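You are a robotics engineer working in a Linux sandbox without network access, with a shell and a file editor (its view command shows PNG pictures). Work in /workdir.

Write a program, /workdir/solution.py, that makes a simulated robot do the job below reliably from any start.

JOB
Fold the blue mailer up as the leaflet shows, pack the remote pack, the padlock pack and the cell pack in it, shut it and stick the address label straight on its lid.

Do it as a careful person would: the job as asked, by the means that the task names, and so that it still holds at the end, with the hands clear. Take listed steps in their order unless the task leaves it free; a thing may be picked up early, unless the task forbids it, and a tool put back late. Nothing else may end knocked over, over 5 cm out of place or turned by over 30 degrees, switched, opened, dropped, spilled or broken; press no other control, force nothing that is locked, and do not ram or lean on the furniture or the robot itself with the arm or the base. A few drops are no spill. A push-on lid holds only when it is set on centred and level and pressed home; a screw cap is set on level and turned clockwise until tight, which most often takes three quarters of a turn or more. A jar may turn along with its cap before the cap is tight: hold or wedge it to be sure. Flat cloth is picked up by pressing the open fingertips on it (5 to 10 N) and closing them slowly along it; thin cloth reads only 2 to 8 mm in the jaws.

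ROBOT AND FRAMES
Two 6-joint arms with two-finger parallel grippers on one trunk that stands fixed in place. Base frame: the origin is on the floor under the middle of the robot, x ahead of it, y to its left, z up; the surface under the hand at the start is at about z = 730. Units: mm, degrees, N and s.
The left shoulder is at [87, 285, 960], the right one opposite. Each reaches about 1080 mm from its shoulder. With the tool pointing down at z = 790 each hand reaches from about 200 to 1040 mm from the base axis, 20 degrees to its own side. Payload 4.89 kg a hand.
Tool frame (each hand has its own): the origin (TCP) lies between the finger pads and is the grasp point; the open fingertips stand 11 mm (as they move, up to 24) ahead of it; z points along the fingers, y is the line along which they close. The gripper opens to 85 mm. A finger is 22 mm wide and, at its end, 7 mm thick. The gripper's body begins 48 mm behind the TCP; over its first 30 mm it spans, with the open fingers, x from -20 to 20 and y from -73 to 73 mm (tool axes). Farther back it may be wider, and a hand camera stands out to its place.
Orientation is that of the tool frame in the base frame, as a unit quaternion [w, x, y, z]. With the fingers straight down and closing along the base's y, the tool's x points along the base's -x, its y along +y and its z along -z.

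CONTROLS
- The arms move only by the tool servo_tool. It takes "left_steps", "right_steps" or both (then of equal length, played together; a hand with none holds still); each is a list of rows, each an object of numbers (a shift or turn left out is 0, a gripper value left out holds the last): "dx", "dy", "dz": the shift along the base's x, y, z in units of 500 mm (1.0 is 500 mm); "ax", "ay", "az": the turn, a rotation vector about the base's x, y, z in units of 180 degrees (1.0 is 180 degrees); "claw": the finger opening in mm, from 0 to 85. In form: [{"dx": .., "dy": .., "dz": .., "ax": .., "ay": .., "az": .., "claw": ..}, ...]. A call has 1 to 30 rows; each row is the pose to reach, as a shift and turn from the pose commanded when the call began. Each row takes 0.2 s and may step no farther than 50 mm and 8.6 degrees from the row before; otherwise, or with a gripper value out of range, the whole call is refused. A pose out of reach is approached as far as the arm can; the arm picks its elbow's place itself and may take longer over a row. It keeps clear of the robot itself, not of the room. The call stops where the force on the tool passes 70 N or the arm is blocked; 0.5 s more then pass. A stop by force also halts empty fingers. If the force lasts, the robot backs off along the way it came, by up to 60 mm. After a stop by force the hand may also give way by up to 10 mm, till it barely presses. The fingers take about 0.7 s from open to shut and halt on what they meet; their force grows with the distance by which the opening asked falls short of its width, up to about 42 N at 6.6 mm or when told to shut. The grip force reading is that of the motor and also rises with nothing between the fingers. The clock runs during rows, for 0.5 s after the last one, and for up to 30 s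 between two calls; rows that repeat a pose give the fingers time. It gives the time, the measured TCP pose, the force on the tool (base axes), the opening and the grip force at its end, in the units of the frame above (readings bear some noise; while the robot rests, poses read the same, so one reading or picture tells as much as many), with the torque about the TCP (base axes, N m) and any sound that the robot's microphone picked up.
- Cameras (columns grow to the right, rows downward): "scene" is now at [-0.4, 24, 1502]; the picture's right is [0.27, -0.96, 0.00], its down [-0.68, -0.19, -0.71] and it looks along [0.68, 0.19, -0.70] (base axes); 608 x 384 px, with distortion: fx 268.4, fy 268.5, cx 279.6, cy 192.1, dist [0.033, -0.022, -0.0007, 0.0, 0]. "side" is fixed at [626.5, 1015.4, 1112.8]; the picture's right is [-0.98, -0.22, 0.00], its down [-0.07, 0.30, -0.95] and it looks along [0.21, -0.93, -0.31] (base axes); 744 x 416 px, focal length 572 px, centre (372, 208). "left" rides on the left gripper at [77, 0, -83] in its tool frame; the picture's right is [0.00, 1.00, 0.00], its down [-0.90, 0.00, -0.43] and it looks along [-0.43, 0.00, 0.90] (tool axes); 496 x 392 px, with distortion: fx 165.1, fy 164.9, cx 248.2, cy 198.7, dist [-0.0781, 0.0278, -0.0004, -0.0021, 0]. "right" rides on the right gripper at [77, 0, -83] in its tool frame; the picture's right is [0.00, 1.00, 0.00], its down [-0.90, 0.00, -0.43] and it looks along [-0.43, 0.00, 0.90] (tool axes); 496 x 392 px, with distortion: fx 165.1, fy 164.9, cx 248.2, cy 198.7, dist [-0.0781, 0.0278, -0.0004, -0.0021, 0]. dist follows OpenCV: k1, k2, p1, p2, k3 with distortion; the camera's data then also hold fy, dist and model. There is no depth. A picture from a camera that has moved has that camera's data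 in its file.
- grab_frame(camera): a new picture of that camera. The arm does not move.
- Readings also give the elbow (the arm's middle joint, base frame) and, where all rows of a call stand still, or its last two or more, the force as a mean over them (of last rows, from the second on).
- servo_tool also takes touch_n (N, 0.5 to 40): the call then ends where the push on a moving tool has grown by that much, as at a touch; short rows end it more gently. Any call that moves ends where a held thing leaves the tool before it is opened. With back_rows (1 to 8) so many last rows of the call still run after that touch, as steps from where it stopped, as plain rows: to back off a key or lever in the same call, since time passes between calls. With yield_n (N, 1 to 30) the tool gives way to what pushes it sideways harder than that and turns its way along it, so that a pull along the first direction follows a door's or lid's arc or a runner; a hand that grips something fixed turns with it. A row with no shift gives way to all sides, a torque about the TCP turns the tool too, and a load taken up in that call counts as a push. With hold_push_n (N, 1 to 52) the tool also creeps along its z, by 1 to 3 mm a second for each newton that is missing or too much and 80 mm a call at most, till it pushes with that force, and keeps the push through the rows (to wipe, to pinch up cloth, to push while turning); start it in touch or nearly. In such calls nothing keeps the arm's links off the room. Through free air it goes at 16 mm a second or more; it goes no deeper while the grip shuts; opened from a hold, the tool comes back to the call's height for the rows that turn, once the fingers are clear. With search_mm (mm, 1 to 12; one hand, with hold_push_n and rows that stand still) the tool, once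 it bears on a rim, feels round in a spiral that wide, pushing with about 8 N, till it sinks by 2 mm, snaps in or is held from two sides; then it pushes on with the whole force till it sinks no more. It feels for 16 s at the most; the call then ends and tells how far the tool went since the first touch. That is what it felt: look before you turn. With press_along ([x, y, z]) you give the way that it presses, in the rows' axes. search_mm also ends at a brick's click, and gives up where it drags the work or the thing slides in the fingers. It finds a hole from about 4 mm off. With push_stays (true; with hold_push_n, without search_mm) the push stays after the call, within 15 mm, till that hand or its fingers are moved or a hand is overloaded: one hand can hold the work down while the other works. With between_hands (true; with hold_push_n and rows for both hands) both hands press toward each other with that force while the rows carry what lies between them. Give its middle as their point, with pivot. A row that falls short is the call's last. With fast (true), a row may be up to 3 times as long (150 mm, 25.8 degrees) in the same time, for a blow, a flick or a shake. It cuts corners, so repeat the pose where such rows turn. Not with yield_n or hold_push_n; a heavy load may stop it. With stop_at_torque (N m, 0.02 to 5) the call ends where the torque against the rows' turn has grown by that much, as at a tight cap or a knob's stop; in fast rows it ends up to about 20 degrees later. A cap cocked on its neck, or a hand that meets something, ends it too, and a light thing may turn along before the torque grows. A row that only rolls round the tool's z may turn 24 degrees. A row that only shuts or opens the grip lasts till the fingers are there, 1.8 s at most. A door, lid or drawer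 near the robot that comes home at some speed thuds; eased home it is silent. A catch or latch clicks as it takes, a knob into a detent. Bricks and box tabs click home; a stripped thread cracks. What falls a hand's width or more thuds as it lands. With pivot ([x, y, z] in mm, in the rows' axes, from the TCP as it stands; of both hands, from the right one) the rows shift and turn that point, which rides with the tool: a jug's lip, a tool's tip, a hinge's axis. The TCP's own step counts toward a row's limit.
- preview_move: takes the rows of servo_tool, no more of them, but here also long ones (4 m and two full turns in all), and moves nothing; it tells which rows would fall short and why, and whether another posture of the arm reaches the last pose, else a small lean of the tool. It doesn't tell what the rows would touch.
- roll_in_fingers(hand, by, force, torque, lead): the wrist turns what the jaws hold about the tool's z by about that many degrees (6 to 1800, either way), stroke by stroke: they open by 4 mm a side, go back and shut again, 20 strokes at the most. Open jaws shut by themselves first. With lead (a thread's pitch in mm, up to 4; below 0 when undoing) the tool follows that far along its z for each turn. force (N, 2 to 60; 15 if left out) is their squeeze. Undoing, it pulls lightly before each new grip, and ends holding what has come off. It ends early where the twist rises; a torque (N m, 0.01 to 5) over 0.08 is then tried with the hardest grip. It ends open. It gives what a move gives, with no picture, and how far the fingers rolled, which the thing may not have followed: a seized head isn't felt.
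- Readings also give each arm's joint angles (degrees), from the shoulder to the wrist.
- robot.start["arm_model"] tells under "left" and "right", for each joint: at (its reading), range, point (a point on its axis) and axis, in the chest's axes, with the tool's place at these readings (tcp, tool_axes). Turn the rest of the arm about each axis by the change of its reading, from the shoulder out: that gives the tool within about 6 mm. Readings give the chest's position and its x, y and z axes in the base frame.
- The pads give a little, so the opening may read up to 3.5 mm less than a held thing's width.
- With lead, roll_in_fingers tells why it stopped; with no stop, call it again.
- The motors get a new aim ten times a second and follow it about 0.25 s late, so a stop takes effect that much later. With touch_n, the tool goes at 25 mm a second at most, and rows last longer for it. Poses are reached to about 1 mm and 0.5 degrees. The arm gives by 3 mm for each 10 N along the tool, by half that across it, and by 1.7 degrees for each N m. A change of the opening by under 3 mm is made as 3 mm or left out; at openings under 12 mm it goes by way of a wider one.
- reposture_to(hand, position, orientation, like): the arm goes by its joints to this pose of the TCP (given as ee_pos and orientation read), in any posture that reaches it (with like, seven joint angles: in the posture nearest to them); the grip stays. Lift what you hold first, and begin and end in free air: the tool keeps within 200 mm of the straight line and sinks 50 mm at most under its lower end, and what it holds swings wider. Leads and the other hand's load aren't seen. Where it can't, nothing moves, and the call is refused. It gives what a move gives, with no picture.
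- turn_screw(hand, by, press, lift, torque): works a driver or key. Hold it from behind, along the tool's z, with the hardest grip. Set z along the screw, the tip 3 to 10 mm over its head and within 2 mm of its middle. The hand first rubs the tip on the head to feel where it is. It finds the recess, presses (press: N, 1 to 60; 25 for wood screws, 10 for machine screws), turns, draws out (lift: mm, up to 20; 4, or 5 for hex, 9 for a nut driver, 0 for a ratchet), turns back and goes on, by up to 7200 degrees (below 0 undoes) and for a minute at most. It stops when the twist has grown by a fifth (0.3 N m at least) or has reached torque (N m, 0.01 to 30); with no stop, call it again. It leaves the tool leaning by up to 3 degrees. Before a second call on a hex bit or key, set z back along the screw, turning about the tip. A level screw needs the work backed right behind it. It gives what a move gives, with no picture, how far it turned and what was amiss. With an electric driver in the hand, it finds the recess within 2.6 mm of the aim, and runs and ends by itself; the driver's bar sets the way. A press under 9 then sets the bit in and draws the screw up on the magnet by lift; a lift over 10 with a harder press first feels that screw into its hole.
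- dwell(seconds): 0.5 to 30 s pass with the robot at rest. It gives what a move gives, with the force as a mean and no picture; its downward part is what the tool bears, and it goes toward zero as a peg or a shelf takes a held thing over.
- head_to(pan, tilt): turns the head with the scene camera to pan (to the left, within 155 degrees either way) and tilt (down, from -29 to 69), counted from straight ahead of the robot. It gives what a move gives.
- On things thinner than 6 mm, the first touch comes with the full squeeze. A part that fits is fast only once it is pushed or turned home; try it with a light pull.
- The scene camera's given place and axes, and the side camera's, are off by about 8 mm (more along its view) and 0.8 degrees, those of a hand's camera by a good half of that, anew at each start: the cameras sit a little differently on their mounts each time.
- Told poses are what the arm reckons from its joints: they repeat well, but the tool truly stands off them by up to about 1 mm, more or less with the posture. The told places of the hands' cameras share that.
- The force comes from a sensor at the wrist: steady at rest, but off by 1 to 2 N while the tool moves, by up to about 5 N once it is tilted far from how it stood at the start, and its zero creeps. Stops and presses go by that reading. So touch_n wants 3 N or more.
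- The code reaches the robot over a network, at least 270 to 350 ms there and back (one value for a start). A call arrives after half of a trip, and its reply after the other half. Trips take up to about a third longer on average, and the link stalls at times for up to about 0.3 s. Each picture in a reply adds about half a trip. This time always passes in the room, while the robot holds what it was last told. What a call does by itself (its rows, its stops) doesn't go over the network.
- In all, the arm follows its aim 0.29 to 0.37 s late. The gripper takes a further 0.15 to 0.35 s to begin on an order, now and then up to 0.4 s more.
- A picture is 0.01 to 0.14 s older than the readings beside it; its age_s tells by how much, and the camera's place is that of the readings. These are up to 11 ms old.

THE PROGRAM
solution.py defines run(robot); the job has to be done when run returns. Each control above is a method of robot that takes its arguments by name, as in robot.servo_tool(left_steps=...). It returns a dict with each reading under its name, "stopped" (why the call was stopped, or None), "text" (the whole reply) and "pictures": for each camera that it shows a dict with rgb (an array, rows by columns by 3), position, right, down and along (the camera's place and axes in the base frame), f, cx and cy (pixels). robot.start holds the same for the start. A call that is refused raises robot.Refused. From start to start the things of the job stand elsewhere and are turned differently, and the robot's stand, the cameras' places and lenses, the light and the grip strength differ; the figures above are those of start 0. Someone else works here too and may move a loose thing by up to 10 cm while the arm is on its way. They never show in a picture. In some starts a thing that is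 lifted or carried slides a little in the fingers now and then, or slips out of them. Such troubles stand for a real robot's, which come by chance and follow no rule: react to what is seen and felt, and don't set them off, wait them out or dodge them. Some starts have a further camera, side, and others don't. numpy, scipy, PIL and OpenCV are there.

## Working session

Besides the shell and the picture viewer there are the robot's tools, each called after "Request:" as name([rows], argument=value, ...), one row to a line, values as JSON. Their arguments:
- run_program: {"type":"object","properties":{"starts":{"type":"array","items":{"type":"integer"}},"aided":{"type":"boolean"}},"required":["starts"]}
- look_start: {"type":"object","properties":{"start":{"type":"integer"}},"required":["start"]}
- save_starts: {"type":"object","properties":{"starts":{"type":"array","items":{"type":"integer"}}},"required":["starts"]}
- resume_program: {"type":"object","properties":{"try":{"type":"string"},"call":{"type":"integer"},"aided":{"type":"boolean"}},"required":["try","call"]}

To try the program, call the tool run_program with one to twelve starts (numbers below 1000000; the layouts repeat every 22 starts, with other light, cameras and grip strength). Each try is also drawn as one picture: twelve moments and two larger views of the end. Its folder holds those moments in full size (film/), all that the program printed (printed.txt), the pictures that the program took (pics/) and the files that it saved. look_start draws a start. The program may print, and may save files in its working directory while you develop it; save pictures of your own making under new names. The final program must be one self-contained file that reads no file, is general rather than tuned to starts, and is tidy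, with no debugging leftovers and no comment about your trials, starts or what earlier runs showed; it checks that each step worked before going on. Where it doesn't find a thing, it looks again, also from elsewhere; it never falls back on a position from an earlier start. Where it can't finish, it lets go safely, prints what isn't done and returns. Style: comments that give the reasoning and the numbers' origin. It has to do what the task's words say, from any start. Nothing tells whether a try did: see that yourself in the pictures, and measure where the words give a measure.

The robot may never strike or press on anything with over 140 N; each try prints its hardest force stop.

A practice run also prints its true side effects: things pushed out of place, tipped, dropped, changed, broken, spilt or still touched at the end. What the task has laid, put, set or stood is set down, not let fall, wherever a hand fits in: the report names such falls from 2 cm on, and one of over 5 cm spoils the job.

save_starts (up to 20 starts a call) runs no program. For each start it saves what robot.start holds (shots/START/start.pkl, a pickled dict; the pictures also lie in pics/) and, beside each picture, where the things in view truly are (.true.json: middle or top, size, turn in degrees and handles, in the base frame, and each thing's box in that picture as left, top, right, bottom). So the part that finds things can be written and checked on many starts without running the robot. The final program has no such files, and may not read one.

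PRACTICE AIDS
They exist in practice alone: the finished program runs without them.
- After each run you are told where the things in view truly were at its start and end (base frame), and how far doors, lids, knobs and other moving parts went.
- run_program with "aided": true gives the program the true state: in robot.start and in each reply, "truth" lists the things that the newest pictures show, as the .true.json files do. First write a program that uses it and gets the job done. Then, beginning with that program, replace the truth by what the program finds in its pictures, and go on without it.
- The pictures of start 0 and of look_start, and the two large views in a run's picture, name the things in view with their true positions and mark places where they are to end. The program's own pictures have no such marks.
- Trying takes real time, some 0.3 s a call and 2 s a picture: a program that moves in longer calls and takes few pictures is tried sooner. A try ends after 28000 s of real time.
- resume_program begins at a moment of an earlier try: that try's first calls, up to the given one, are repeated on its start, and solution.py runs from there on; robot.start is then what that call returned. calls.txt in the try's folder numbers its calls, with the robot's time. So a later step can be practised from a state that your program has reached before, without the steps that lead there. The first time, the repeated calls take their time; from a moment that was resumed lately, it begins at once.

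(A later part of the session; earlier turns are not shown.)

Request:
run_program(starts=[3,13,1,5,8,10,14,19], aided=true)

```text
start 3: the program ran to its end; ended at 284 s after 403 calls; force stops 0; side effects: none; picture: runs/033_start3/film.png
truly, at the start (base frame, mm): blue mailer middle [752.0, 160.0, 731.0], turned -103.0 degrees; remote pack middle [691.0, -87.0, 739.0], turned -99.0 degrees; blue mailer inside top [756.0, 160.0, 733.0], turned -103.0 degrees; padlock pack middle [924.0, -86.0, 738.0], turned 93.0 degrees; cell pack middle [839.0, -70.0, 738.0], turned 85.0 degrees; address label middle [914.0, 462.0, 806.0], turned -98.0 degrees; blue mailer left front ear middle [698.0, 288.0, 731.0], turned to -0.0 degrees (shut 90.0, open 0.0); green lead middle [727.0, -170.0, 734.0]; black lead middle [726.0, -275.0, 734.0]; blue mailer left inner wall middle [796.0, 349.0, 731.0], turned to -0.0 degrees (shut 90.0, open 0.0); blue mailer left wall top middle [788.0, 316.0, 731.0], turned to -0.0 degrees (shut 90.0, open 0.0); blue mailer left outer wall middle [780.0, 282.0, 731.0], turned to -0.0 degrees (shut 90.0, open 0.0); blue mailer front wall middle [672.0, 179.0, 731.0], turned to 0.0 degrees (shut 90.0, open 0.0); white lead middle [726.0, -380.0, 734.0]; blue mailer right inner wall middle [709.0, -28.0, 731.0], turned to -0.0 degrees (shut 90.0, open 0.0); green plug middle [828.0, -196.0, 737.0], turned -90.0 degrees
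truly, at the end (base frame, mm): blue mailer middle [752.0, 160.0, 731.0], turned -103.0 degrees; remote pack middle [633.0, -227.0, 739.0], turned 180.0 degrees; blue mailer inside top [756.0, 160.0, 733.0], turned -103.0 degrees; padlock pack middle [924.0, -86.0, 738.0], turned 93.0 degrees; cell pack middle [629.0, -133.0, 738.0], turned 0.0 degrees; address label middle [914.0, 462.0, 806.0], turned -98.0 degrees; white lead middle [726.0, -380.0, 734.0]; blue mailer left front ear middle [698.0, 288.0, 731.0], turned to -0.0 degrees (shut 90.0, open 0.0); blue mailer left inner wall middle [796.0, 349.0, 731.0], turned to -0.0 degrees (shut 90.0, open 0.0); black lead middle [726.0, -275.0, 734.0]; blue mailer left wall top middle [788.0, 316.0, 731.0], turned to -0.0 degrees (shut 90.0, open 0.0); white plug middle [817.0, -406.0, 737.0], turned -90.0 degrees; white plug middle [817.0, -354.0, 737.0], turned -90.0 degrees; blue mailer left outer wall middle [780.0, 282.0, 731.0], turned to -0.0 degrees (shut 90.0, open 0.0); black plug middle [818.0, -301.0, 737.0], turned -90.0 degrees; blue mailer front wall middle [672.0, 179.0, 731.0], turned to 0.0 degrees (shut 90.0, open 0.0)
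truly, parts that move: blue mailer left front ear turns from 90 (shut) to 0 (open) degrees: -0 at the start, -0 to -0 on the way, -0 at the end; blue mailer left inner wall turns from 90 (shut) to 0 (open) degrees: -0 at the start, -0 to -0 on the way, -0 at the end; blue mailer left wall top turns from 90 (shut) to 0 (open) degrees: -0 at the start, -0 to -0 on the way, -0 at the end; blue mailer left outer wall turns from 90 (shut) to 0 (open) degrees: -0 at the start, -0 to -0 on the way, -0 at the end; blue mailer front wall turns from 90 (shut) to 0 (open) degrees: 0 at the start, 0 to 0 on the way, 0 at the end; blue mailer right inner wall turns from 90 (shut) to 0 (open) degrees: -0 at the start, -0 to -0 on the way, -0 at the end; blue mailer left back ear turns from 90 (shut) to 0 (open) degrees: 0 at the start, 0 to 0 on the way, 0 at the end; blue mailer back wall turns from 90 (shut) to 0 (open) degrees: -0 at the start, -0 to -0 on the way, -0 at the end
Could not clear the work place: there is no way to move the padlock pack aside.
Could not clear the work place: the fingers came down on something beside the padlock pack.
Could not clear the work place: the fingers came down on something beside the padlock pack.
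Not done: clear the work place; raise the back and front walls; fold the right side; fold the left side; pack the remote pack; pack the padlock pack; pack the cell pack; fold the tuck and the wings; shut the lid; stick the label on

start 13: the program ran to its end; ended at 885 s after 1129 calls; force stops 0; side effects: none; picture: runs/033_start13/film.png
truly, at the start (base frame, mm): blue mailer middle [765.0, 232.0, 731.0], turned -81.0 degrees; remote pack middle [977.0, -37.0, 739.0], turned 136.0 degrees; blue mailer inside top [769.0, 232.0, 733.0], turned -81.0 degrees; padlock pack middle [867.0, -7.0, 738.0], turned -96.0 degrees; cell pack middle [695.0, -70.0, 738.0], turned 22.0 degrees; address label middle [854.0, 461.0, 806.0], turned -84.0 degrees; blue mailer left front ear middle [666.0, 329.0, 731.0], turned to -0.0 degrees (shut 90.0, open 0.0); blue mailer front wall middle [684.0, 218.0, 731.0], turned to 0.0 degrees (shut 90.0, open 0.0); blue mailer left outer wall middle [745.0, 355.0, 731.0], turned to -0.0 degrees (shut 90.0, open 0.0); blue mailer left wall top middle [739.0, 389.0, 731.0], turned to -0.0 degrees (shut 90.0, open 0.0); blue mailer left inner wall middle [734.0, 423.0, 731.0], turned to -0.0 degrees (shut 90.0, open 0.0); green lead middle [727.0, -170.0, 734.0]; blue mailer right front ear middle [704.0, 107.0, 731.0], turned to -0.0 degrees (shut 90.0, open 0.0); blue mailer left back ear middle [827.0, 356.0, 731.0], turned to 0.0 degrees (shut 90.0, open 0.0); black lead middle [726.0, -275.0, 734.0]; green plug middle [828.0, -144.0, 737.0], turned -90.0 degrees
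truly, at the end (base frame, mm): blue mailer middle [715.0, 215.0, 731.0], turned -92.0 degrees; remote pack middle [632.0, -379.0, 739.0], turned 180.0 degrees; blue mailer inside top [719.0, 215.0, 733.0], turned -92.0 degrees; padlock pack middle [691.0, -275.0, 742.0], turned 180.0 degrees; cell pack middle [636.0, -458.0, 738.0], turned -90.0 degrees; address label middle [854.0, 461.0, 806.0], turned -84.0 degrees; blue mailer left lid wing middle [796.0, 318.0, 841.0], turned to 0.1 degrees (shut 90.0, open 0.0); blue mailer left front ear middle [647.0, 329.0, 754.0], turned to 0.0 degrees (shut 90.0, open 0.0); blue mailer left inner wall middle [720.0, 409.0, 733.0], turned to 0.4 degrees (shut 90.0, open 0.0); blue mailer left wall top middle [719.0, 375.0, 732.0], turned to 0.6 degrees (shut 90.0, open 0.0); white lead middle [726.0, -380.0, 734.0]; blue mailer left outer wall middle [718.0, 340.0, 732.0], turned to 0.3 degrees (shut 90.0, open 0.0); blue mailer left back ear middle [777.0, 326.0, 761.0], turned to -1.1 degrees (shut 90.0, open 0.0); blue mailer tuck flap middle [811.0, 212.0, 917.0], turned to 0.1 degrees (shut 90.0, open 0.0); black lead middle [727.0, -275.0, 734.0]; blue mailer lid middle [793.0, 213.0, 841.0], turned to 0.3 degrees (shut 90.0, open 0.0)
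truly, parts that move: blue mailer left front ear turns from 90 (shut) to 0 (open) degrees: -0 at the start, -0 to -0 on the way, 0 at the end; blue mailer front wall turns from 90 (shut) to 0 (open) degrees: 0 at the start, 0 to 96.6 on the way, 49.6 at the end; blue mailer left outer wall turns from 90 (shut) to 0 (open) degrees: -0 at the start, -0 to 0.8 on the way, 0.3 at the end; blue mailer left wall top turns from 90 (shut) to 0 (open) degrees: -0 at the start, -0 to 0.7 on the way, 0.6 at the end; blue mailer left inner wall turns from 90 (shut) to 0 (open) degrees: -0 at the start, -0 to 0.5 on the way, 0.4 at the end; blue mailer right front ear turns from 90 (shut) to 0 (open) degrees: -0 at the start, -0 to 172 on the way, 90 at the end; blue mailer left back ear turns from 90 (shut) to 0 (open) degrees: 0 at the start, -1.1 to 0.2 on the way, -1.1 at the end; blue mailer back wall turns from 90 (shut) to 0 (open) degrees: -0 at the start, -0 to 141 on the way, 76.2 at the end
Could not fold the right side: the right wall did not click home.
Could not fold the right side: the right wall did not click home.
Could not fold the right side: the right wall did not click home.
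Not done: fold the right side; fold the left side; pack the remote pack; pack the padlock pack; pack the cell pack; fold the tuck and the wings; shut the lid; stick the label on

start 1: the program ran to its end; ended at 1110 s after 1634 calls; force stops 0; side effects: none; picture: runs/033_start1/film.png
truly, at the start (base frame, mm): blue mailer middle [754.0, 283.0, 731.0], turned -104.0 degrees; remote pack middle [760.0, -53.0, 739.0], turned 91.0 degrees; blue mailer inside top [758.0, 282.0, 733.0], turned -104.0 degrees; padlock pack middle [923.0, 15.0, 738.0], turned -31.0 degrees; cell pack middle [1010.0, 44.0, 738.0], turned 101.0 degrees; address label middle [970.0, 467.0, 806.0], turned -76.0 degrees; blue mailer left front ear middle [701.0, 412.0, 731.0], turned to -0.0 degrees (shut 90.0, open 0.0); green lead middle [777.0, -120.0, 734.0]; blue mailer front wall middle [674.0, 302.0, 731.0], turned to 0.0 degrees (shut 90.0, open 0.0); black lead middle [777.0, -225.0, 734.0]; blue mailer right inner wall middle [709.0, 95.0, 731.0], turned to -0.0 degrees (shut 90.0, open 0.0); blue mailer right front ear middle [648.0, 193.0, 731.0], turned to -0.0 degrees (shut 90.0, open 0.0); blue mailer left outer wall middle [783.0, 405.0, 731.0], turned to -0.0 degrees (shut 90.0, open 0.0); green plug middle [878.0, -94.0, 737.0], turned -90.0 degrees; green plug middle [878.0, -146.0, 737.0], turned -90.0 degrees; blue mailer left wall top middle [791.0, 439.0, 731.0], turned to -0.0 degrees (shut 90.0, open 0.0)
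truly, at the end (base frame, mm): blue mailer middle [715.0, 216.0, 731.0], turned -90.0 degrees; remote pack middle [676.0, -328.0, 739.0], turned -177.0 degrees; blue mailer inside top [719.0, 216.0, 733.0], turned -90.0 degrees; padlock pack middle [675.0, -248.0, 738.0], turned 0.0 degrees; cell pack middle [749.0, -196.0, 738.0], turned 91.0 degrees; address label middle [970.0, 467.0, 806.0], turned -76.0 degrees; blue mailer left inner wall middle [716.0, 344.0, 799.0], turned to 47.9 degrees (shut 90.0, open 0.0); blue mailer left lid wing middle [768.0, 321.0, 844.0], turned to -0.9 degrees (shut 90.0, open 0.0); blue mailer left wall top middle [716.0, 361.0, 771.0], turned to 43.8 degrees (shut 90.0, open 0.0); blue mailer left front ear middle [686.0, 307.0, 762.0], turned to 86.2 degrees (shut 90.0, open 0.0); blue mailer left outer wall middle [716.0, 335.0, 750.0], turned to 35.0 degrees (shut 90.0, open 0.0); blue mailer tuck flap middle [767.0, 215.0, 922.0], turned to -0.3 degrees (shut 90.0, open 0.0); blue mailer left back ear middle [745.0, 306.0, 762.0], turned to 87.7 degrees (shut 90.0, open 0.0); blue mailer lid middle [767.0, 215.0, 844.0], turned to 0.6 degrees (shut 90.0, open 0.0); white lead middle [776.0, -330.0, 734.0]; blue mailer front wall middle [663.0, 216.0, 763.0], turned to 88.9 degrees (shut 90.0, open 0.0)
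truly, parts that move: blue mailer left front ear turns from 90 (shut) to 0 (open) degrees: -0 at the start, -0 to 165.8 on the way, 86.2 at the end; blue mailer front wall turns from 90 (shut) to 0 (open) degrees: 0 at the start, 0 to 96.8 on the way, 88.9 at the end; blue mailer right inner wall turns from 90 (shut) to 0 (open) degrees: -0 at the start, -0 to 108 on the way, 100.7 at the end; blue mailer right front ear turns from 90 (shut) to 0 (open) degrees: -0 at the start, -0 to 172 on the way, 89.5 at the end; blue mailer left outer wall turns from 90 (shut) to 0 (open) degrees: -0 at the start, -0 to 90.4 on the way, 35 at the end; blue mailer left wall top turns from 90 (shut) to 0 (open) degrees: -0 at the start, -0 to 87.8 on the way, 43.8 at the end; blue mailer left inner wall turns from 90 (shut) to 0 (open) degrees: -0 at the start, -0 to 92.2 on the way, 47.9 at the end; blue mailer back wall turns from 90 (shut) to 0 (open) degrees: -0 at the start, -0 to 142.7 on the way, 89.4 at the end
Could not clear the work place: something slipped out of the right hand.
Could not clear the work place: there is no way to move the padlock pack aside.
Could not fold the left side: the left wall did not click home.
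Could not fold the left side: the left wall did not click home.
Could not fold the left side: the left wall did not click home.
Not done: fold the left side; pack the remote pack; pack the padlock pack; pack the cell pack; fold the tuck and the wings; shut the lid; stick the label on

start 5: the program ran to its end; ended at 1428 s after 2368 calls; force stops 0; side effects: none; picture: runs/033_start5/film.png
truly, at the start (base frame, mm): blue mailer middle [705.0, 253.0, 731.0], turned -81.0 degrees; remote pack middle [650.0, 16.0, 739.0], turned -17.0 degrees; blue mailer inside top [709.0, 254.0, 733.0], turned -81.0 degrees; padlock pack middle [793.0, -25.0, 738.0], turned -109.0 degrees; cell pack middle [881.0, 30.0, 738.0], turned 25.0 degrees; address label middle [896.0, 514.0, 806.0], turned -102.0 degrees; blue mailer left inner wall middle [676.0, 445.0, 731.0], turned to -0.0 degrees (shut 90.0, open 0.0); blue mailer left wall top middle [681.0, 411.0, 731.0], turned to -0.0 degrees (shut 90.0, open 0.0); blue mailer left outer wall middle [686.0, 377.0, 731.0], turned to -0.0 degrees (shut 90.0, open 0.0); blue mailer left front ear middle [608.0, 352.0, 731.0], turned to -0.0 degrees (shut 90.0, open 0.0); blue mailer left back ear middle [769.0, 376.0, 731.0], turned to 0.0 degrees (shut 90.0, open 0.0); green lead middle [727.0, -120.0, 734.0]; black lead middle [727.0, -225.0, 734.0]; blue mailer right front ear middle [641.0, 130.0, 731.0], turned to -0.0 degrees (shut 90.0, open 0.0); blue mailer right inner wall middle [734.0, 61.0, 731.0], turned to -0.0 degrees (shut 90.0, open 0.0); blue mailer left lid wing middle [852.0, 381.0, 731.0], turned to 0.0 degrees (shut 90.0, open 0.0)
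truly, at the end (base frame, mm): blue mailer middle [685.0, 213.0, 731.0], turned -90.0 degrees; remote pack middle [696.0, 266.0, 742.0], turned -93.0 degrees; blue mailer inside top [689.0, 213.0, 733.0], turned -90.0 degrees; padlock pack middle [695.0, 153.0, 741.0], turned -86.0 degrees; cell pack middle [692.0, 207.0, 741.0], turned 90.0 degrees; address label middle [896.0, 514.0, 806.0], turned -102.0 degrees; blue mailer left lid wing middle [733.0, 296.0, 849.0], turned to 85.3 degrees (shut 90.0, open 0.0); blue mailer left wall top middle [686.0, 303.0, 794.0], turned to 94.7 degrees (shut 90.0, open 0.0); blue mailer left front ear middle [657.0, 303.0, 762.0], turned to 89.5 degrees (shut 90.0, open 0.0); blue mailer left outer wall middle [686.0, 306.0, 763.0], turned to 89.6 degrees (shut 90.0, open 0.0); blue mailer left inner wall middle [685.0, 299.0, 763.0], turned to 84.7 degrees (shut 90.0, open 0.0); blue mailer left back ear middle [714.0, 303.0, 761.0], turned to 89.5 degrees (shut 90.0, open 0.0); blue mailer tuck flap middle [749.0, 212.0, 904.0], turned to 75.3 degrees (shut 90.0, open 0.0); white lead middle [726.0, -330.0, 734.0]; blue mailer lid middle [754.0, 212.0, 841.0], turned to -21.3 degrees (shut 90.0, open 0.0); blue mailer front wall middle [633.0, 213.0, 763.0], turned to 90.0 degrees (shut 90.0, open 0.0)
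truly, parts that move: blue mailer left inner wall turns from 90 (shut) to 0 (open) degrees: -0 at the start, -0 to 109.7 on the way, 84.7 at the end; blue mailer left wall top turns from 90 (shut) to 0 (open) degrees: -0 at the start, -0 to 99 on the way, 94.7 at the end; blue mailer left outer wall turns from 90 (shut) to 0 (open) degrees: -0 at the start, -0 to 90.4 on the way, 89.6 at the end; blue mailer left front ear turns from 90 (shut) to 0 (open) degrees: -0 at the start, -0 to 171.4 on the way, 89.5 at the end; blue mailer left back ear turns from 90 (shut) to 0 (open) degrees: 0 at the start, -1 to 172 on the way, 89.5 at the end; blue mailer right front ear turns from 90 (shut) to 0 (open) degrees: -0 at the start, -0 to 172 on the way, 89.5 at the end; blue mailer right inner wall turns from 90 (shut) to 0 (open) degrees: -0 at the start, -0 to 109.8 on the way, 97.6 at the end; blue mailer left lid wing turns from 90 (shut) to 0 (open) degrees: 0 at the start, -1 to 151.1 on the way, 85.3 at the end
Could not clear the work place: there is no way to move the padlock pack aside.
Could not pack the cell pack: something slipped out of the right hand.
Could not fold the tuck and the wings: the right wing panel stands at 48 degrees.
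Could not fold the tuck and the wings: the right wing panel stands at 49 degrees.
Could not fold the tuck and the wings: the right wing panel stands at 49 degrees.
Not done: fold the tuck and the wings; shut the lid; stick the label on

start 8: the program ran to its end; ended at 525 s after 232 calls; force stops 0; side effects: none; picture: runs/033_start8/film.png
truly, at the start (base frame, mm): blue mailer middle [745.0, 193.0, 731.0], turned -78.0 degrees; remote pack middle [668.0, -13.0, 739.0], turned -169.0 degrees; blue mailer inside top [749.0, 193.0, 733.0], turned -78.0 degrees; padlock pack middle [923.0, -51.0, 738.0], turned -127.0 degrees; cell pack middle [787.0, -80.0, 738.0], turned 26.0 degrees; address label middle [851.0, 433.0, 806.0], turned -94.0 degrees; blue mailer left front ear middle [643.0, 286.0, 731.0], turned to -0.0 degrees (shut 90.0, open 0.0); blue mailer left wall top middle [713.0, 349.0, 731.0], turned to -0.0 degrees (shut 90.0, open 0.0); blue mailer left outer wall middle [720.0, 315.0, 731.0], turned to -0.0 degrees (shut 90.0, open 0.0); blue mailer left inner wall middle [706.0, 382.0, 731.0], turned to -0.0 degrees (shut 90.0, open 0.0); blue mailer front wall middle [664.0, 176.0, 731.0], turned to 0.0 degrees (shut 90.0, open 0.0); blue mailer left back ear middle [802.0, 319.0, 731.0], turned to 0.0 degrees (shut 90.0, open 0.0); green lead middle [727.0, -170.0, 734.0]; black lead middle [726.0, -275.0, 734.0]; blue mailer back wall middle [827.0, 209.0, 731.0], turned to -0.0 degrees (shut 90.0, open 0.0); blue mailer right front ear middle [688.0, 66.0, 731.0], turned to -0.0 degrees (shut 90.0, open 0.0)
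truly, at the end (base frame, mm): blue mailer middle [716.0, 214.0, 731.0], turned -92.0 degrees; remote pack middle [633.0, -225.0, 739.0], turned -180.0 degrees; blue mailer inside top [720.0, 214.0, 733.0], turned -92.0 degrees; padlock pack middle [923.0, -51.0, 738.0], turned -127.0 degrees; cell pack middle [629.0, -133.0, 738.0], turned 0.0 degrees; address label middle [851.0, 433.0, 806.0], turned -94.0 degrees; blue mailer left lid wing middle [793.0, 316.0, 842.0], turned to 0.0 degrees (shut 90.0, open 0.0); blue mailer left front ear middle [648.0, 328.0, 754.0], turned to 0.0 degrees (shut 90.0, open 0.0); blue mailer left inner wall middle [722.0, 407.0, 732.0], turned to 0.4 degrees (shut 90.0, open 0.0); blue mailer left wall top middle [721.0, 374.0, 732.0], turned to 0.6 degrees (shut 90.0, open 0.0); white lead middle [726.0, -380.0, 734.0]; blue mailer left outer wall middle [720.0, 339.0, 732.0], turned to 0.0 degrees (shut 90.0, open 0.0); blue mailer left back ear middle [777.0, 324.0, 761.0], turned to -1.1 degrees (shut 90.0, open 0.0); blue mailer tuck flap middle [804.0, 211.0, 919.0], turned to 0.1 degrees (shut 90.0, open 0.0); black lead middle [726.0, -275.0, 734.0]; blue mailer lid middle [789.0, 211.0, 842.0], turned to 0.7 degrees (shut 90.0, open 0.0)
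truly, parts that move: blue mailer left front ear turns from 90 (shut) to 0 (open) degrees: -0 at the start, -0 to -0 on the way, 0 at the end; blue mailer left wall top turns from 90 (shut) to 0 (open) degrees: -0 at the start, -0 to 0.7 on the way, 0.6 at the end; blue mailer left outer wall turns from 90 (shut) to 0 (open) degrees: -0 at the start, -0 to 0.8 on the way, 0 at the end; blue mailer left inner wall turns from 90 (shut) to 0 (open) degrees: -0 at the start, -0 to 0.4 on the way, 0.4 at the end; blue mailer front wall turns from 90 (shut) to 0 (open) degrees: 0 at the start, 0 to 96.6 on the way, 49.3 at the end; blue mailer left back ear turns from 90 (shut) to 0 (open) degrees: 0 at the start, -1.2 to 0 on the way, -1.1 at the end; blue mailer back wall turns from 90 (shut) to 0 (open) degrees: -0 at the start, -0 to 142.4 on the way, 78.5 at the end; blue mailer right front ear turns from 90 (shut) to 0 (open) degrees: -0 at the start, -0 to 172 on the way, 89.5 at the end
Could not fold the right side: the right wall did not click home.
Could not fold the right side: the right wall did not click home.
Could not fold the right side: the right wall did not click home.
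Not done: fold the right side; fold the left side; pack the remote pack; pack the padlock pack; pack the cell pack; fold the tuck and the wings; shut the lid; stick the label on

start 10: the program ran to its end; ended at 539 s after 255 calls; force stops 0; side effects: none; picture: runs/033_start10/film.png
truly, at the start (base frame, mm): blue mailer middle [697.0, 234.0, 731.0], turned -107.0 degrees; remote pack middle [682.0, -34.0, 739.0], turned 48.0 degrees; blue mailer inside top [701.0, 233.0, 733.0], turned -107.0 degrees; padlock pack middle [900.0, 20.0, 738.0], turned 167.0 degrees; cell pack middle [1001.0, -31.0, 738.0], turned 122.0 degrees; address label middle [835.0, 485.0, 806.0], turned -87.0 degrees; blue mailer right inner wall middle [642.0, 49.0, 731.0], turned to -0.0 degrees (shut 90.0, open 0.0); green lead middle [727.0, -120.0, 734.0]; blue mailer right wall top middle [651.0, 81.0, 731.0], turned to -0.0 degrees (shut 90.0, open 0.0); blue mailer left front ear middle [651.0, 365.0, 731.0], turned to -0.0 degrees (shut 90.0, open 0.0); blue mailer left inner wall middle [752.0, 420.0, 731.0], turned to -0.0 degrees (shut 90.0, open 0.0); blue mailer left wall top middle [742.0, 388.0, 731.0], turned to -0.0 degrees (shut 90.0, open 0.0); blue mailer right outer wall middle [661.0, 114.0, 731.0], turned to -0.0 degrees (shut 90.0, open 0.0); blue mailer left outer wall middle [733.0, 354.0, 731.0], turned to -0.0 degrees (shut 90.0, open 0.0); black lead middle [727.0, -225.0, 734.0]; blue mailer right front ear middle [587.0, 150.0, 731.0], turned to -0.0 degrees (shut 90.0, open 0.0)
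truly, at the end (base frame, mm): blue mailer middle [717.0, 216.0, 731.0], turned -91.0 degrees; remote pack middle [631.0, -171.0, 739.0], turned 0.0 degrees; blue mailer inside top [721.0, 216.0, 733.0], turned -91.0 degrees; padlock pack middle [629.0, -261.0, 738.0], turned 0.0 degrees; cell pack middle [624.0, -46.0, 738.0], turned 179.0 degrees; address label middle [835.0, 485.0, 806.0], turned -87.0 degrees; blue mailer left lid wing middle [795.0, 319.0, 842.0], turned to 0.1 degrees (shut 90.0, open 0.0); blue mailer left front ear middle [649.0, 330.0, 754.0], turned to 0.0 degrees (shut 90.0, open 0.0); blue mailer left inner wall middle [722.0, 409.0, 732.0], turned to 0.4 degrees (shut 90.0, open 0.0); blue mailer left wall top middle [721.0, 375.0, 732.0], turned to 0.6 degrees (shut 90.0, open 0.0); blue mailer left outer wall middle [720.0, 341.0, 732.0], turned to 0.2 degrees (shut 90.0, open 0.0); blue mailer left back ear middle [778.0, 327.0, 761.0], turned to -1.0 degrees (shut 90.0, open 0.0); white lead middle [726.0, -330.0, 734.0]; blue mailer tuck flap middle [808.0, 213.0, 918.0], turned to 0.1 degrees (shut 90.0, open 0.0); blue mailer lid middle [793.0, 214.0, 842.0], turned to 0.5 degrees (shut 90.0, open 0.0); blue mailer front wall middle [646.0, 217.0, 755.0], turned to 49.9 degrees (shut 90.0, open 0.0)
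truly, parts that move: blue mailer right inner wall turns from 90 (shut) to 0 (open) degrees: -0 at the start, -0 to 120.9 on the way, 72.1 at the end; blue mailer right wall top turns from 90 (shut) to 0 (open) degrees: -0 at the start, -0 to 71.4 on the way, 40 at the end; blue mailer left front ear turns from 90 (shut) to 0 (open) degrees: -0 at the start, -0 to -0 on the way, 0 at the end; blue mailer left inner wall turns from 90 (shut) to 0 (open) degrees: -0 at the start, -0 to 0.4 on the way, 0.4 at the end; blue mailer left wall top turns from 90 (shut) to 0 (open) degrees: -0 at the start, -0 to 0.6 on the way, 0.6 at the end; blue mailer right outer wall turns from 90 (shut) to 0 (open) degrees: -0 at the start, -0.5 to 90.4 on the way, 51 at the end; blue mailer left outer wall turns from 90 (shut) to 0 (open) degrees: -0 at the start, -0 to 0.8 on the way, 0.2 at the end; blue mailer right front ear turns from 90 (shut) to 0 (open) degrees: -0 at the start, -0 to 172 on the way, 90 at the end
Could not fold the right side: the right wall did not click home.
Could not fold the right side: the right wall did not click home.
Could not fold the right side: the right wall did not click home.
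Not done: fold the right side; fold the left side; pack the remote pack; pack the padlock pack; pack the cell pack; fold the tuck and the wings; shut the lid; stick the label on

start 14: the program ran to its end; ended at 1395 s after 1939 calls; force stops 0; side effects: none; picture: runs/033_start14/film.png
truly, at the start (base frame, mm): blue mailer middle [731.0, 232.0, 731.0], turned -80.0 degrees; remote pack middle [713.0, -38.0, 739.0], turned -44.0 degrees; blue mailer inside top [735.0, 233.0, 733.0], turned -80.0 degrees; padlock pack middle [932.0, -4.0, 738.0], turned 21.0 degrees; cell pack middle [912.0, 75.0, 738.0], turned -178.0 degrees; address label middle [846.0, 529.0, 806.0], turned -96.0 degrees; blue mailer left inner wall middle [697.0, 423.0, 732.0], turned to -0.0 degrees (shut 90.0, open 0.0); blue mailer left wall top middle [703.0, 390.0, 732.0], turned to -0.0 degrees (shut 90.0, open 0.0); blue mailer left outer wall middle [709.0, 355.0, 731.0], turned to -0.0 degrees (shut 90.0, open 0.0); blue mailer left front ear middle [631.0, 329.0, 732.0], turned to -0.0 degrees (shut 90.0, open 0.0); blue mailer left back ear middle [791.0, 358.0, 731.0], turned to 0.0 degrees (shut 90.0, open 0.0); blue mailer front wall middle [649.0, 218.0, 732.0], turned to -0.0 degrees (shut 90.0, open 0.0); blue mailer left lid wing middle [874.0, 365.0, 731.0], turned to 0.0 degrees (shut 90.0, open 0.0); blue mailer back wall middle [813.0, 247.0, 731.0], turned to -0.0 degrees (shut 90.0, open 0.0); label feeder middle [907.0, 523.0, 767.0], turned -96.0 degrees; blue mailer lid middle [893.0, 261.0, 731.0], turned to -0.0 degrees (shut 90.0, open 0.0)
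truly, at the end (base frame, mm): blue mailer middle [689.0, 216.0, 731.0], turned -89.0 degrees; remote pack middle [696.0, 269.0, 742.0], turned -92.0 degrees; blue mailer inside top [693.0, 216.0, 733.0], turned -89.0 degrees; padlock pack middle [702.0, 157.0, 741.0], turned 96.0 degrees; cell pack middle [694.0, 211.0, 741.0], turned -89.0 degrees; address label middle [846.0, 529.0, 806.0], turned -96.0 degrees; blue mailer left lid wing middle [735.0, 300.0, 849.0], turned to 85.8 degrees (shut 90.0, open 0.0); blue mailer left wall top middle [688.0, 306.0, 794.0], turned to 94.6 degrees (shut 90.0, open 0.0); blue mailer left front ear middle [659.0, 305.0, 762.0], turned to 89.5 degrees (shut 90.0, open 0.0); blue mailer left outer wall middle [688.0, 309.0, 763.0], turned to 89.6 degrees (shut 90.0, open 0.0); blue mailer left inner wall middle [688.0, 302.0, 763.0], turned to 84.7 degrees (shut 90.0, open 0.0); blue mailer tuck flap middle [753.0, 217.0, 904.0], turned to 75.7 degrees (shut 90.0, open 0.0); blue mailer left back ear middle [716.0, 306.0, 761.0], turned to 89.5 degrees (shut 90.0, open 0.0); white lead middle [726.0, -330.0, 734.0]; blue mailer lid middle [758.0, 217.0, 841.0], turned to -21.4 degrees (shut 90.0, open 0.0); blue mailer front wall middle [638.0, 215.0, 763.0], turned to 89.9 degrees (shut 90.0, open 0.0)
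truly, parts that move: blue mailer left inner wall turns from 90 (shut) to 0 (open) degrees: -0 at the start, -0 to 109.4 on the way, 84.7 at the end; blue mailer left wall top turns from 90 (shut) to 0 (open) degrees: -0 at the start, -0 to 99.1 on the way, 94.6 at the end; blue mailer left outer wall turns from 90 (shut) to 0 (open) degrees: -0 at the start, -0 to 90.4 on the way, 89.6 at the end; blue mailer left front ear turns from 90 (shut) to 0 (open) degrees: -0 at the start, -0 to 167.4 on the way, 89.5 at the end; blue mailer left back ear turns from 90 (shut) to 0 (open) degrees: 0 at the start, -1.1 to 172 on the way, 89.5 at the end; blue mailer front wall turns from 90 (shut) to 0 (open) degrees: -0 at the start, -0 to 96.4 on the way, 89.9 at the end; blue mailer left lid wing turns from 90 (shut) to 0 (open) degrees: 0 at the start, 0 to 149.8 on the way, 85.8 at the end; blue mailer back wall turns from 90 (shut) to 0 (open) degrees: -0 at the start, -0 to 142.6 on the way, 90.5 at the end
Could not clear the work place: there is no way to move the padlock pack aside.
Could not fold the tuck and the wings: the left wing panel stands at 51 degrees.
Could not fold the tuck and the wings: the left wing panel stands at 51 degrees.
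Could not fold the tuck and the wings: the right wing panel stands at 51 degrees.
Not done: fold the tuck and the wings; shut the lid; stick the label on

start 19: the program ran to its end; ended at 631 s after 298 calls; force stops 0; side effects: none; picture: runs/033_start19/film.png
truly, at the start (base frame, mm): blue mailer middle [736.0, 186.0, 731.0], turned -87.0 degrees; remote pack middle [688.0, -94.0, 739.0], turned 90.0 degrees; blue mailer inside top [740.0, 186.0, 733.0], turned -87.0 degrees; padlock pack middle [653.0, 20.0, 738.0], turned -80.0 degrees; cell pack middle [940.0, -58.0, 738.0], turned 112.0 degrees; address label middle [858.0, 438.0, 806.0], turned -74.0 degrees; blue mailer left front ear middle [649.0, 294.0, 731.0], turned to -0.0 degrees (shut 90.0, open 0.0); blue mailer front wall middle [653.0, 182.0, 731.0], turned to 0.0 degrees (shut 90.0, open 0.0); blue mailer left wall top middle [728.0, 345.0, 731.0], turned to -0.0 degrees (shut 90.0, open 0.0); blue mailer left outer wall middle [730.0, 310.0, 731.0], turned to -0.0 degrees (shut 90.0, open 0.0); blue mailer left inner wall middle [727.0, 379.0, 731.0], turned to -0.0 degrees (shut 90.0, open 0.0); blue mailer right front ear middle [660.0, 69.0, 731.0], turned to -0.0 degrees (shut 90.0, open 0.0); green lead middle [727.0, -170.0, 734.0]; blue mailer right inner wall middle [746.0, -8.0, 731.0], turned to -0.0 degrees (shut 90.0, open 0.0); blue mailer right wall top middle [744.0, 26.0, 731.0], turned to -0.0 degrees (shut 90.0, open 0.0); blue mailer right outer wall middle [742.0, 61.0, 731.0], turned to 0.0 degrees (shut 90.0, open 0.0)
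truly, at the end (base frame, mm): blue mailer middle [688.0, 215.0, 731.0], turned -90.0 degrees; remote pack middle [693.0, 266.0, 742.0], turned 89.0 degrees; blue mailer inside top [692.0, 215.0, 733.0], turned -90.0 degrees; padlock pack middle [694.0, 159.0, 741.0], turned -86.0 degrees; cell pack middle [940.0, -58.0, 738.0], turned 112.0 degrees; address label middle [858.0, 438.0, 806.0], turned -74.0 degrees; blue mailer left lid wing middle [741.0, 320.0, 844.0], turned to 0.8 degrees (shut 90.0, open 0.0); blue mailer left wall top middle [688.0, 305.0, 794.0], turned to 94.7 degrees (shut 90.0, open 0.0); blue mailer left front ear middle [658.0, 305.0, 762.0], turned to 89.4 degrees (shut 90.0, open 0.0); blue mailer left outer wall middle [688.0, 309.0, 763.0], turned to 89.6 degrees (shut 90.0, open 0.0); blue mailer tuck flap middle [744.0, 215.0, 922.0], turned to -0.0 degrees (shut 90.0, open 0.0); blue mailer left inner wall middle [688.0, 302.0, 763.0], turned to 84.6 degrees (shut 90.0, open 0.0); blue mailer left back ear middle [717.0, 305.0, 762.0], turned to 89.4 degrees (shut 90.0, open 0.0); white lead middle [726.0, -380.0, 734.0]; blue mailer lid middle [742.0, 215.0, 844.0], turned to -1.2 degrees (shut 90.0, open 0.0); black lead middle [726.0, -275.0, 734.0]
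truly, parts that move: blue mailer left front ear turns from 90 (shut) to 0 (open) degrees: -0 at the start, -0 to 164.6 on the way, 89.4 at the end; blue mailer front wall turns from 90 (shut) to 0 (open) degrees: 0 at the start, 0 to 95.1 on the way, 89.4 at the end; blue mailer left wall top turns from 90 (shut) to 0 (open) degrees: -0 at the start, -0 to 99.4 on the way, 94.7 at the end; blue mailer left outer wall turns from 90 (shut) to 0 (open) degrees: -0 at the start, -0 to 90.4 on the way, 89.6 at the end; blue mailer left inner wall turns from 90 (shut) to 0 (open) degrees: -0 at the start, -0 to 109.6 on the way, 84.6 at the end; blue mailer right front ear turns from 90 (shut) to 0 (open) degrees: -0 at the start, -0 to 172 on the way, 89.4 at the end; blue mailer right inner wall turns from 90 (shut) to 0 (open) degrees: -0 at the start, -0 to 109.8 on the way, 97.1 at the end; blue mailer right wall top turns from 90 (shut) to 0 (open) degrees: -0 at the start, -0 to 87.8 on the way, 82.2 at the end
Could not pack the cell pack: the fingers came down on something beside the cell pack.
Could not pack the cell pack: the fingers came down on something beside the cell pack.
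Could not pack the cell pack: the fingers came down on something beside the cell pack.
Not done: pack the cell pack; fold the tuck and the wings; shut the lid; stick the label on
```

```bash
cd /workdir; for s in 8 10; do echo S$s; sed -n '/== 3/,/EXC/p' runs/033_start$s/log.txt | w/fl | grep -v -E "view_from|press_side[49]" | cut -c1-130; done
```

```text
S8
== 3 fold the right side after call 101 t=205
  look#103 0.93 err(0.6,-0.2,0.0) front=48/48? back=74/77? Ro=1/0?
#104 take_front3 L(-80,34,33)w30
#105 take_front4 L(-79,34,32)w3
#106 turn_front1 L(-52,34,44)w3 front=89 back=76
  look#108 0.75 err(-0.0,-0.2,0.0) back=72/76
#109 fold_ear10 R(-84,-124,32)w0
#110 fold_ear11 R(-38,-60,32)w0 Rfe=172
#111 fold_ear13 R(-16,-160,57)w0 Rfe=92
#112 fold_ear10 R(85,-128,12)w0
#113 fold_ear11 R(41,-56,17)w0 back=69 Rbe=172
#114 fold_ear13 R(15,-160,45)w0 Rbe=90
  look#116 0.80 err(-0.2,-0.9,0.1) back=65/69
#117 lift_side6 L(-84,37,61)w3 R(-15,-249,21)w0 front=33 M(-2,0,26,0,11)
#118 lift_side7 R(-15,-208,21)w0 Ro=2
#119 lift_side8 L(-53,34,44)w3 R(-15,-207,22)w0 front=89 Ro=13 Rs=8 Ri=7 M(0,1,2,0,0)
#120 lift_side9 R(0,-99,108)w0 Ro=83
#121 fold_right17 R(0,-231,65)w0 Ro=39 Rs=1 Ri=1
  look#123 0.77 err(-0.3,0.8,0.3) back=67/70 Ro=40/39?
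#124 right_back7 FL(-1,-1,6) R(135,-104,74)w0
#125 right_back8 FL(-2,0,4) R(53,-104,113)w0 back=93 Rw=4 lid=2
#126 right_back9 R(75,-200,111)w0 back=82 Rw=2
#127 fold_right26 R(-1,-202,36)w0 M(-1,-2,2,0,0)
#128 fold_right27 R(0,-99,108)w0 Ro=87 Rs=4
#129 roll_side13 R(0,-120,84)w68
#130 roll_side14 R(1,-77,73)w68 Ro=90 Rs=35 Ri=13
#131 roll_side15 R(0,-72,68)w68 Rs=45
#132 roll_side16 R(0,-74,35)w42 STOP:in row 14 : the held thing left the tool Rs=69 Ri=64
#133 roll_side16 R(0,-75,33)w40 Ri=66
#134 roll_side18 R(0,-78,10)w34 Rs=73 Ri=83
#135 roll_side20 R(0,-83,8)w24 Ri=93
#136 roll_side20 R(0,-86,9)w18 Rfe=89 Ri=100
#137 roll_side20 R(0,-91,9)w9 Rs=69 Ri=111
#138 roll_side20 R(0,-91,9)w9
#139 roll_side21
#140 roll_side22 R(0,-91,9)w30 Rs=66 Ri=103
#141 roll_side23 R(0,-91,85)w30 Rbe=87 Ro=52 Rs=41 lid=0 Ri=65
#143 press_side6 R(0,-87,67)w0 FR(-4,2,15) Rbe=90 Ri=74
#144 press_side6 R(0,-87,67)w0 FR(-3,2,19)
#145 press_side6 R(0,-87,67)w0 FR(-4,3,24) Rbe=92
#146 press_side6 R(0,-86,66)w0 FR(-5,3,29) Rbe=94 Ri=76
EXC Trouble('the right wall did not click home') @ latch:1129 < fold_right:1113
== 3 fold the right side after call 155 t=331
  look#157 0.38 err(-18.0,3.4,-0.3) front=68/49? back=66/79 Ro=47/50
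  look#157b 0.85 err(-0.1,1.6,-0.1) front=49/49? back=75/79 Ro=48/50
#158 take_front3 L(-79,35,33)w30 M(0,-2,1,0,0)
#159 take_front4 L(-79,35,33)w3
#160 taken5 L(-109,29,33)w3 M(-29,-6,2,1,0)
#161 turn_front1 L(-51,35,44)w3 front=89 M(1,-1,2,0,0)
#162 right_back7 FL(-1,-2,5) R(135,-105,73)w0
#163 right_back8 FL(-2,-1,5) R(54,-105,113)w0 back=92 lid=4
#164 right_back9 FL(-2,-2,5) R(74,-200,110)w0 back=82 lid=1
#165 fold_right26 FL(-1,-2,5) R(0,-203,36)w0
#166 fold_right27 FL(-1,-1,5) R(0,-99,107)w0
#167 roll_side13 FL(-1,-1,5) R(0,-121,84)w68
#168 roll_side14 FL(-1,0,5) R(1,-77,73)w69 Ro=87
#169 roll_side15 R(0,-73,67)w69
#170 roll_side16 R(0,-75,33)w42 STOP:in row 14 : the held thing left the tool Rs=53 Ri=84
#171 roll_side16 R(0,-75,33)w42
#172 roll_side18 R(0,-78,10)w35 STOP:in row 4 : the held thing left the tool back=80 Ro=89 Rs=60 Ri=96
#173 roll_side18 R(0,-79,9)w32 Ri=98
#174 roll_side20 R(0,-83,9)w22 Ri=105 M(1,1,2,1,0)
#175 roll_side20 R(0,-86,8)w18 Rs=63 Ri=108
#176 roll_side20 R(0,-90,9)w10 Ri=116
#177 roll_side20 R(0,-90,9)w10
#178 roll_side21
#179 roll_side22 R(0,-90,9)w30 Ri=106 M(1,-1,2,0,0)
#180 roll_side23 R(0,-90,85)w30 Rbe=87 Ro=52 Rs=40 Ri=69
#182 press_side6 R(0,-87,67)w0 FR(-3,1,14) Rbe=91 Rs=43 Ri=75
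#183 press_side6 R(0,-86,67)w0 FR(-4,2,19) Rbe=93
#184 press_side6 R(0,-86,67)w0 FR(-5,2,23)
#185 press_side6 R(0,-85,67)w0 FR(-6,2,29) Rbe=96
EXC Trouble('the right wall did not click home') @ latch:1129 < fold_right:1113
== 3 fold the right side after call 194 t=428
  look#196 0.40 err(-18.2,1.6,-0.5) front=68/49? back=67/79 Ro=49/51
  look#196b 0.84 err(-0.0,0.2,-0.5) front=49/49? back=76/79 Ro=49/51
#197 take_front3 L(-79,34,33)w30 M(0,0,1,1,0)
#198 take_front4 L(-79,35,33)w3
#199 taken5 L(-108,33,33)w3 M(-28,-1,2,2,0)
#200 turn_front1 L(-51,35,44)w3 front=89 back=77 M(1,-1,2,0,0)
#201 right_back7 R(136,-106,74)w0 Rs=41
#202 right_back8 R(54,-106,112)w0 back=92 lid=4
#203 right_back9 R(75,-201,110)w0 back=82 lid=1
#204 fold_right26 R(0,-203,35)w0
#205 fold_right27 R(0,-100,107)w0
#206 roll_side13 R(0,-120,83)w68
#207 roll_side14 R(0,-77,73)w69 Ro=86
#208 roll_side15 R(0,-73,68)w69
#209 roll_side16 R(0,-75,33)w39 Ro=90 Rs=51 Ri=86
#210 roll_side18 R(0,-79,9)w34 STOP:in row 4 : the held thing left the tool back=80 Rs=58 Ri=99
#211 roll_side18 R(0,-78,9)w35
#212 roll_side20 R(0,-82,9)w25 Ri=106
#213 roll_side20 R(0,-87,9)w16 Rs=61 Ri=112
#214 roll_side20 R(0,-90,9)w9 Ri=118
#215 roll_side20 R(1,-90,9)w9
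#216 roll_side21
#217 roll_side22 R(0,-90,9)w30 Ri=108
#218 roll_side23 R(0,-90,85)w30 Rbe=87 Ro=52 Rs=40 Ri=71
#220 press_side6 R(-1,-87,68)w0 FR(-4,2,14) Rbe=90 Rs=42 Ri=75
#221 press_side6 R(0,-86,67)w0 FR(-4,2,18) Rbe=93
#222 press_side6 R(0,-85,67)w0 FR(-4,2,24)
#223 press_side6 R(0,-85,67)w0 FR(-5,3,28) Rbe=97 Rs=40 Ri=78
EXC Trouble('the right wall did not click home') @ latch:1129 < fold_right:1113
S10
== 3 fold the right side after call 126 t=235
  look#128 0.89 err(-0.3,-2.3,0.3) front=47/48? back=74/76? Ro=2/0?
#129 take_front3 L(-81,35,32)w30
#130 take_front4 L(-80,35,32)w3
#131 turn_front1 L(-51,34,44)w3 back=75 front=89
  look#133 0.64 err(-0.3,-2.0,0.4) back=73/75
#134 fold_ear10 R(-84,-123,32)w0
#135 fold_ear11 R(-38,-61,32)w0 Rfe=172 M(-2,2,2,0,0)
#136 fold_ear13 R(-16,-160,57)w0 Rfe=91
#137 fold_ear10 R(85,-127,13)w0
#138 fold_ear11 R(41,-57,16)w0 back=71 Rbe=171 M(1,2,2,1,0)
#139 fold_ear13 R(14,-160,44)w0 Rbe=89
  look#141 0.74 err(-0.8,-2.1,-0.4) back=69/71
#142 lift_side6 L(-83,37,61)w3 R(-15,-249,21)w0 front=34 M(-1,1,28,-1,10)
#143 lift_side7 R(-15,-208,21)w0
#144 lift_side8 L(-52,35,44)w3 R(-16,-207,21)w0 Ri=7 Rs=8 Ro=13 front=88 M(2,2,1,0,0)
#145 lift_side9 R(0,-99,108)w0 Ro=82
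#146 fold_right17 R(0,-231,65)w0 Ri=1 Rs=1
  look#148 0.69 err(-0.2,-0.6,-0.4) back=69/71 Ro=40/82?
#149 right_back7 R(135,-104,74)w0 M(0,0,1,0,0)
#150 right_back8 R(53,-104,113)w0 Ro=39 back=93 lid=3 Rw=5
#151 right_back9 R(74,-200,110)w0 back=81 Rw=2
#152 fold_right26 R(-1,-202,37)w0
#153 fold_right27 R(0,-100,108)w0 Rs=4 Ro=86
#154 roll_side13 R(0,-120,84)w68 Ri=3
#155 roll_side14 R(0,-77,73)w68 Ri=13 Rs=35 Ro=90
#156 roll_side15 R(0,-72,68)w68 Rs=45
#157 roll_side16 R(-1,-74,35)w42 STOP:in row 14 : the held thing left the tool Ri=65 Rs=69 lid=1
#158 roll_side16 R(0,-74,33)w41
#159 roll_side18 R(0,-78,10)w34 Ri=84 Rs=71
#160 roll_side20 R(0,-82,8)w26 Ri=93
#161 roll_side20 R(0,-86,9)w17 Ri=102
#162 roll_side20 R(0,-90,9)w9 Ri=111 Rs=69
#163 roll_side20 R(0,-90,9)w9
#164 roll_side21
#165 roll_side22 R(0,-90,9)w30 Ri=104 Rs=64
#166 roll_side23 R(0,-90,85)w30 Ri=65 Rs=40 Ro=52 Rbe=87
#168 press_side6 R(0,-86,67)w0 FR(-4,1,15) Ri=74 Rbe=91
#169 press_side6 R(0,-87,66)w0 FR(-5,1,19)
#170 press_side6 R(0,-85,66)w0 FR(-6,2,25) Rbe=94
#171 press_side6 FL(3,-2,-3) R(0,-85,66)w0 FR(-7,3,29) Rbe=97
EXC Trouble('the right wall did not click home') @ latch:1129 < fold_right:1113
== 3 fold the right side after call 180 t=359
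  look#182 0.39 err(-18.0,1.0,-0.0) front=68/49? back=67/79? Ro=49/50
  look#182b 0.81 err(0.2,0.1,-0.1) front=48/49? back=76/79? Ro=49/50
#183 take_front3 L(-79,35,32)w30 M(0,0,1,0,0)
#184 take_front4 L(-79,35,32)w3
#185 taken5 L(-110,30,32)w3 M(-30,-4,2,1,0)
#186 turn_front1 L(-51,35,43)w3 back=77 front=88 M(2,0,2,0,0)
#187 right_back7 R(136,-104,74)w0
#188 right_back8 R(53,-105,113)w0 back=92 lid=5 front=91 M(0,0,2,0,1)
#189 right_back9 R(74,-200,110)w0 back=80 lid=1 M(2,0,2,0,0)
#190 fold_right26 R(0,-202,37)w0
#191 fold_right27 R(0,-99,107)w0
#192 roll_side13 R(0,-121,84)w68
#193 roll_side14 R(0,-77,73)w69 Ro=84
#194 roll_side15 R(-1,-73,67)w69 Ro=86
#195 roll_side16 R(0,-75,34)w39 STOP:in row 14 : the held thing left the tool Ri=87 Rs=52 Ro=90 back=78
#196 roll_side16 R(0,-74,33)w42 Ro=88
#197 roll_side18 R(0,-78,8)w34 Ri=96 Rs=61 Rbe=92
#198 roll_side20 R(0,-82,9)w25 Ri=104 Rbe=89 front=89
#199 roll_side20 R(0,-86,9)w16 Ri=112
#200 roll_side20 R(0,-90,9)w10 Ri=119 Ro=90
#201 roll_side20 R(-1,-90,9)w9
#202 roll_side21
#203 roll_side22 R(-1,-90,9)w30 Ri=114 Rs=55
#204 roll_side23 R(0,-91,85)w30 Ri=71 Rs=38 Ro=52 Rbe=87
#206 press_side6 R(-1,-86,67)w0 FR(-6,0,14) Ri=76 Rs=41 Rbe=91
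#207 press_side6 R(-1,-86,67)w0 FR(-5,1,18)
#208 press_side6 R(-1,-86,67)w0 FR(-6,1,23) Rbe=94
#209 press_side6 R(-1,-85,66)w0 FR(-7,1,29) Rbe=97
EXC Trouble('the right wall did not click home') @ latch:1129 < fold_right:1113
== 3 fold the right side after call 218 t=450
  look#220 0.35 err(-22.8,-1.8,0.2) front=73/50? back=69/77? Ro=51/51
  look#220b 0.81 err(0.1,-0.8,0.4) front=49/50? back=75/77? Ro=50/51
#221 take_front3 L(-79,34,33)w30 M(0,1,1,0,0)
#222 take_front4 L(-79,34,32)w3
#223 taken5 L(-106,34,33)w3 M(-26,2,2,1,0)
#224 turn_front1 L(-52,35,43)w3 back=76 front=89 M(1,2,2,0,0)
#225 right_back7 R(135,-104,74)w0
#226 right_back8 R(53,-105,113)w0 back=92 lid=4 M(-1,1,2,-1,1)
#227 right_back9 R(74,-200,111)w0 back=80 lid=1 M(1,1,2,0,0)
#228 fold_right26 R(0,-202,37)w0
#229 fold_right27 R(0,-99,108)w0
#230 roll_side13 R(0,-120,84)w68
#231 roll_side14 R(0,-77,73)w69 Ro=82
#232 roll_side15 R(0,-73,68)w69 Ro=84
#233 roll_side16 R(-1,-74,34)w41 Ri=88 Rs=49 Ro=88 back=78
#234 roll_side18 R(0,-78,10)w35 Ri=101 Rs=56
#235 roll_side20 R(0,-82,9)w26 Ri=108
#236 roll_side20 R(0,-86,10)w19 Ri=114
#237 roll_side20 R(-1,-89,9)w11 Ri=121 Ro=90
#238 roll_side20 R(-1,-90,9)w9 Rs=59
#239 roll_side21
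#240 roll_side22 R(-1,-90,10)w30 Ri=115 Rs=54
#241 roll_side23 R(0,-90,85)w30 Ri=72 Rs=38 Ro=52 Rbe=86
#243 press_side6 R(-1,-87,67)w0 FR(-6,0,13) Ri=76 Rs=41 Rbe=89
#244 press_side6 R(-1,-86,67)w0 FR(-5,1,18)
#245 press_side6 R(-1,-86,67)w0 FR(-6,0,22) Rbe=92
#246 press_side6 R(-1,-85,66)w0 FR(-7,1,27) Rbe=95
EXC Trouble('the right wall did not click home') @ latch:1129 < fold_right:1113
```

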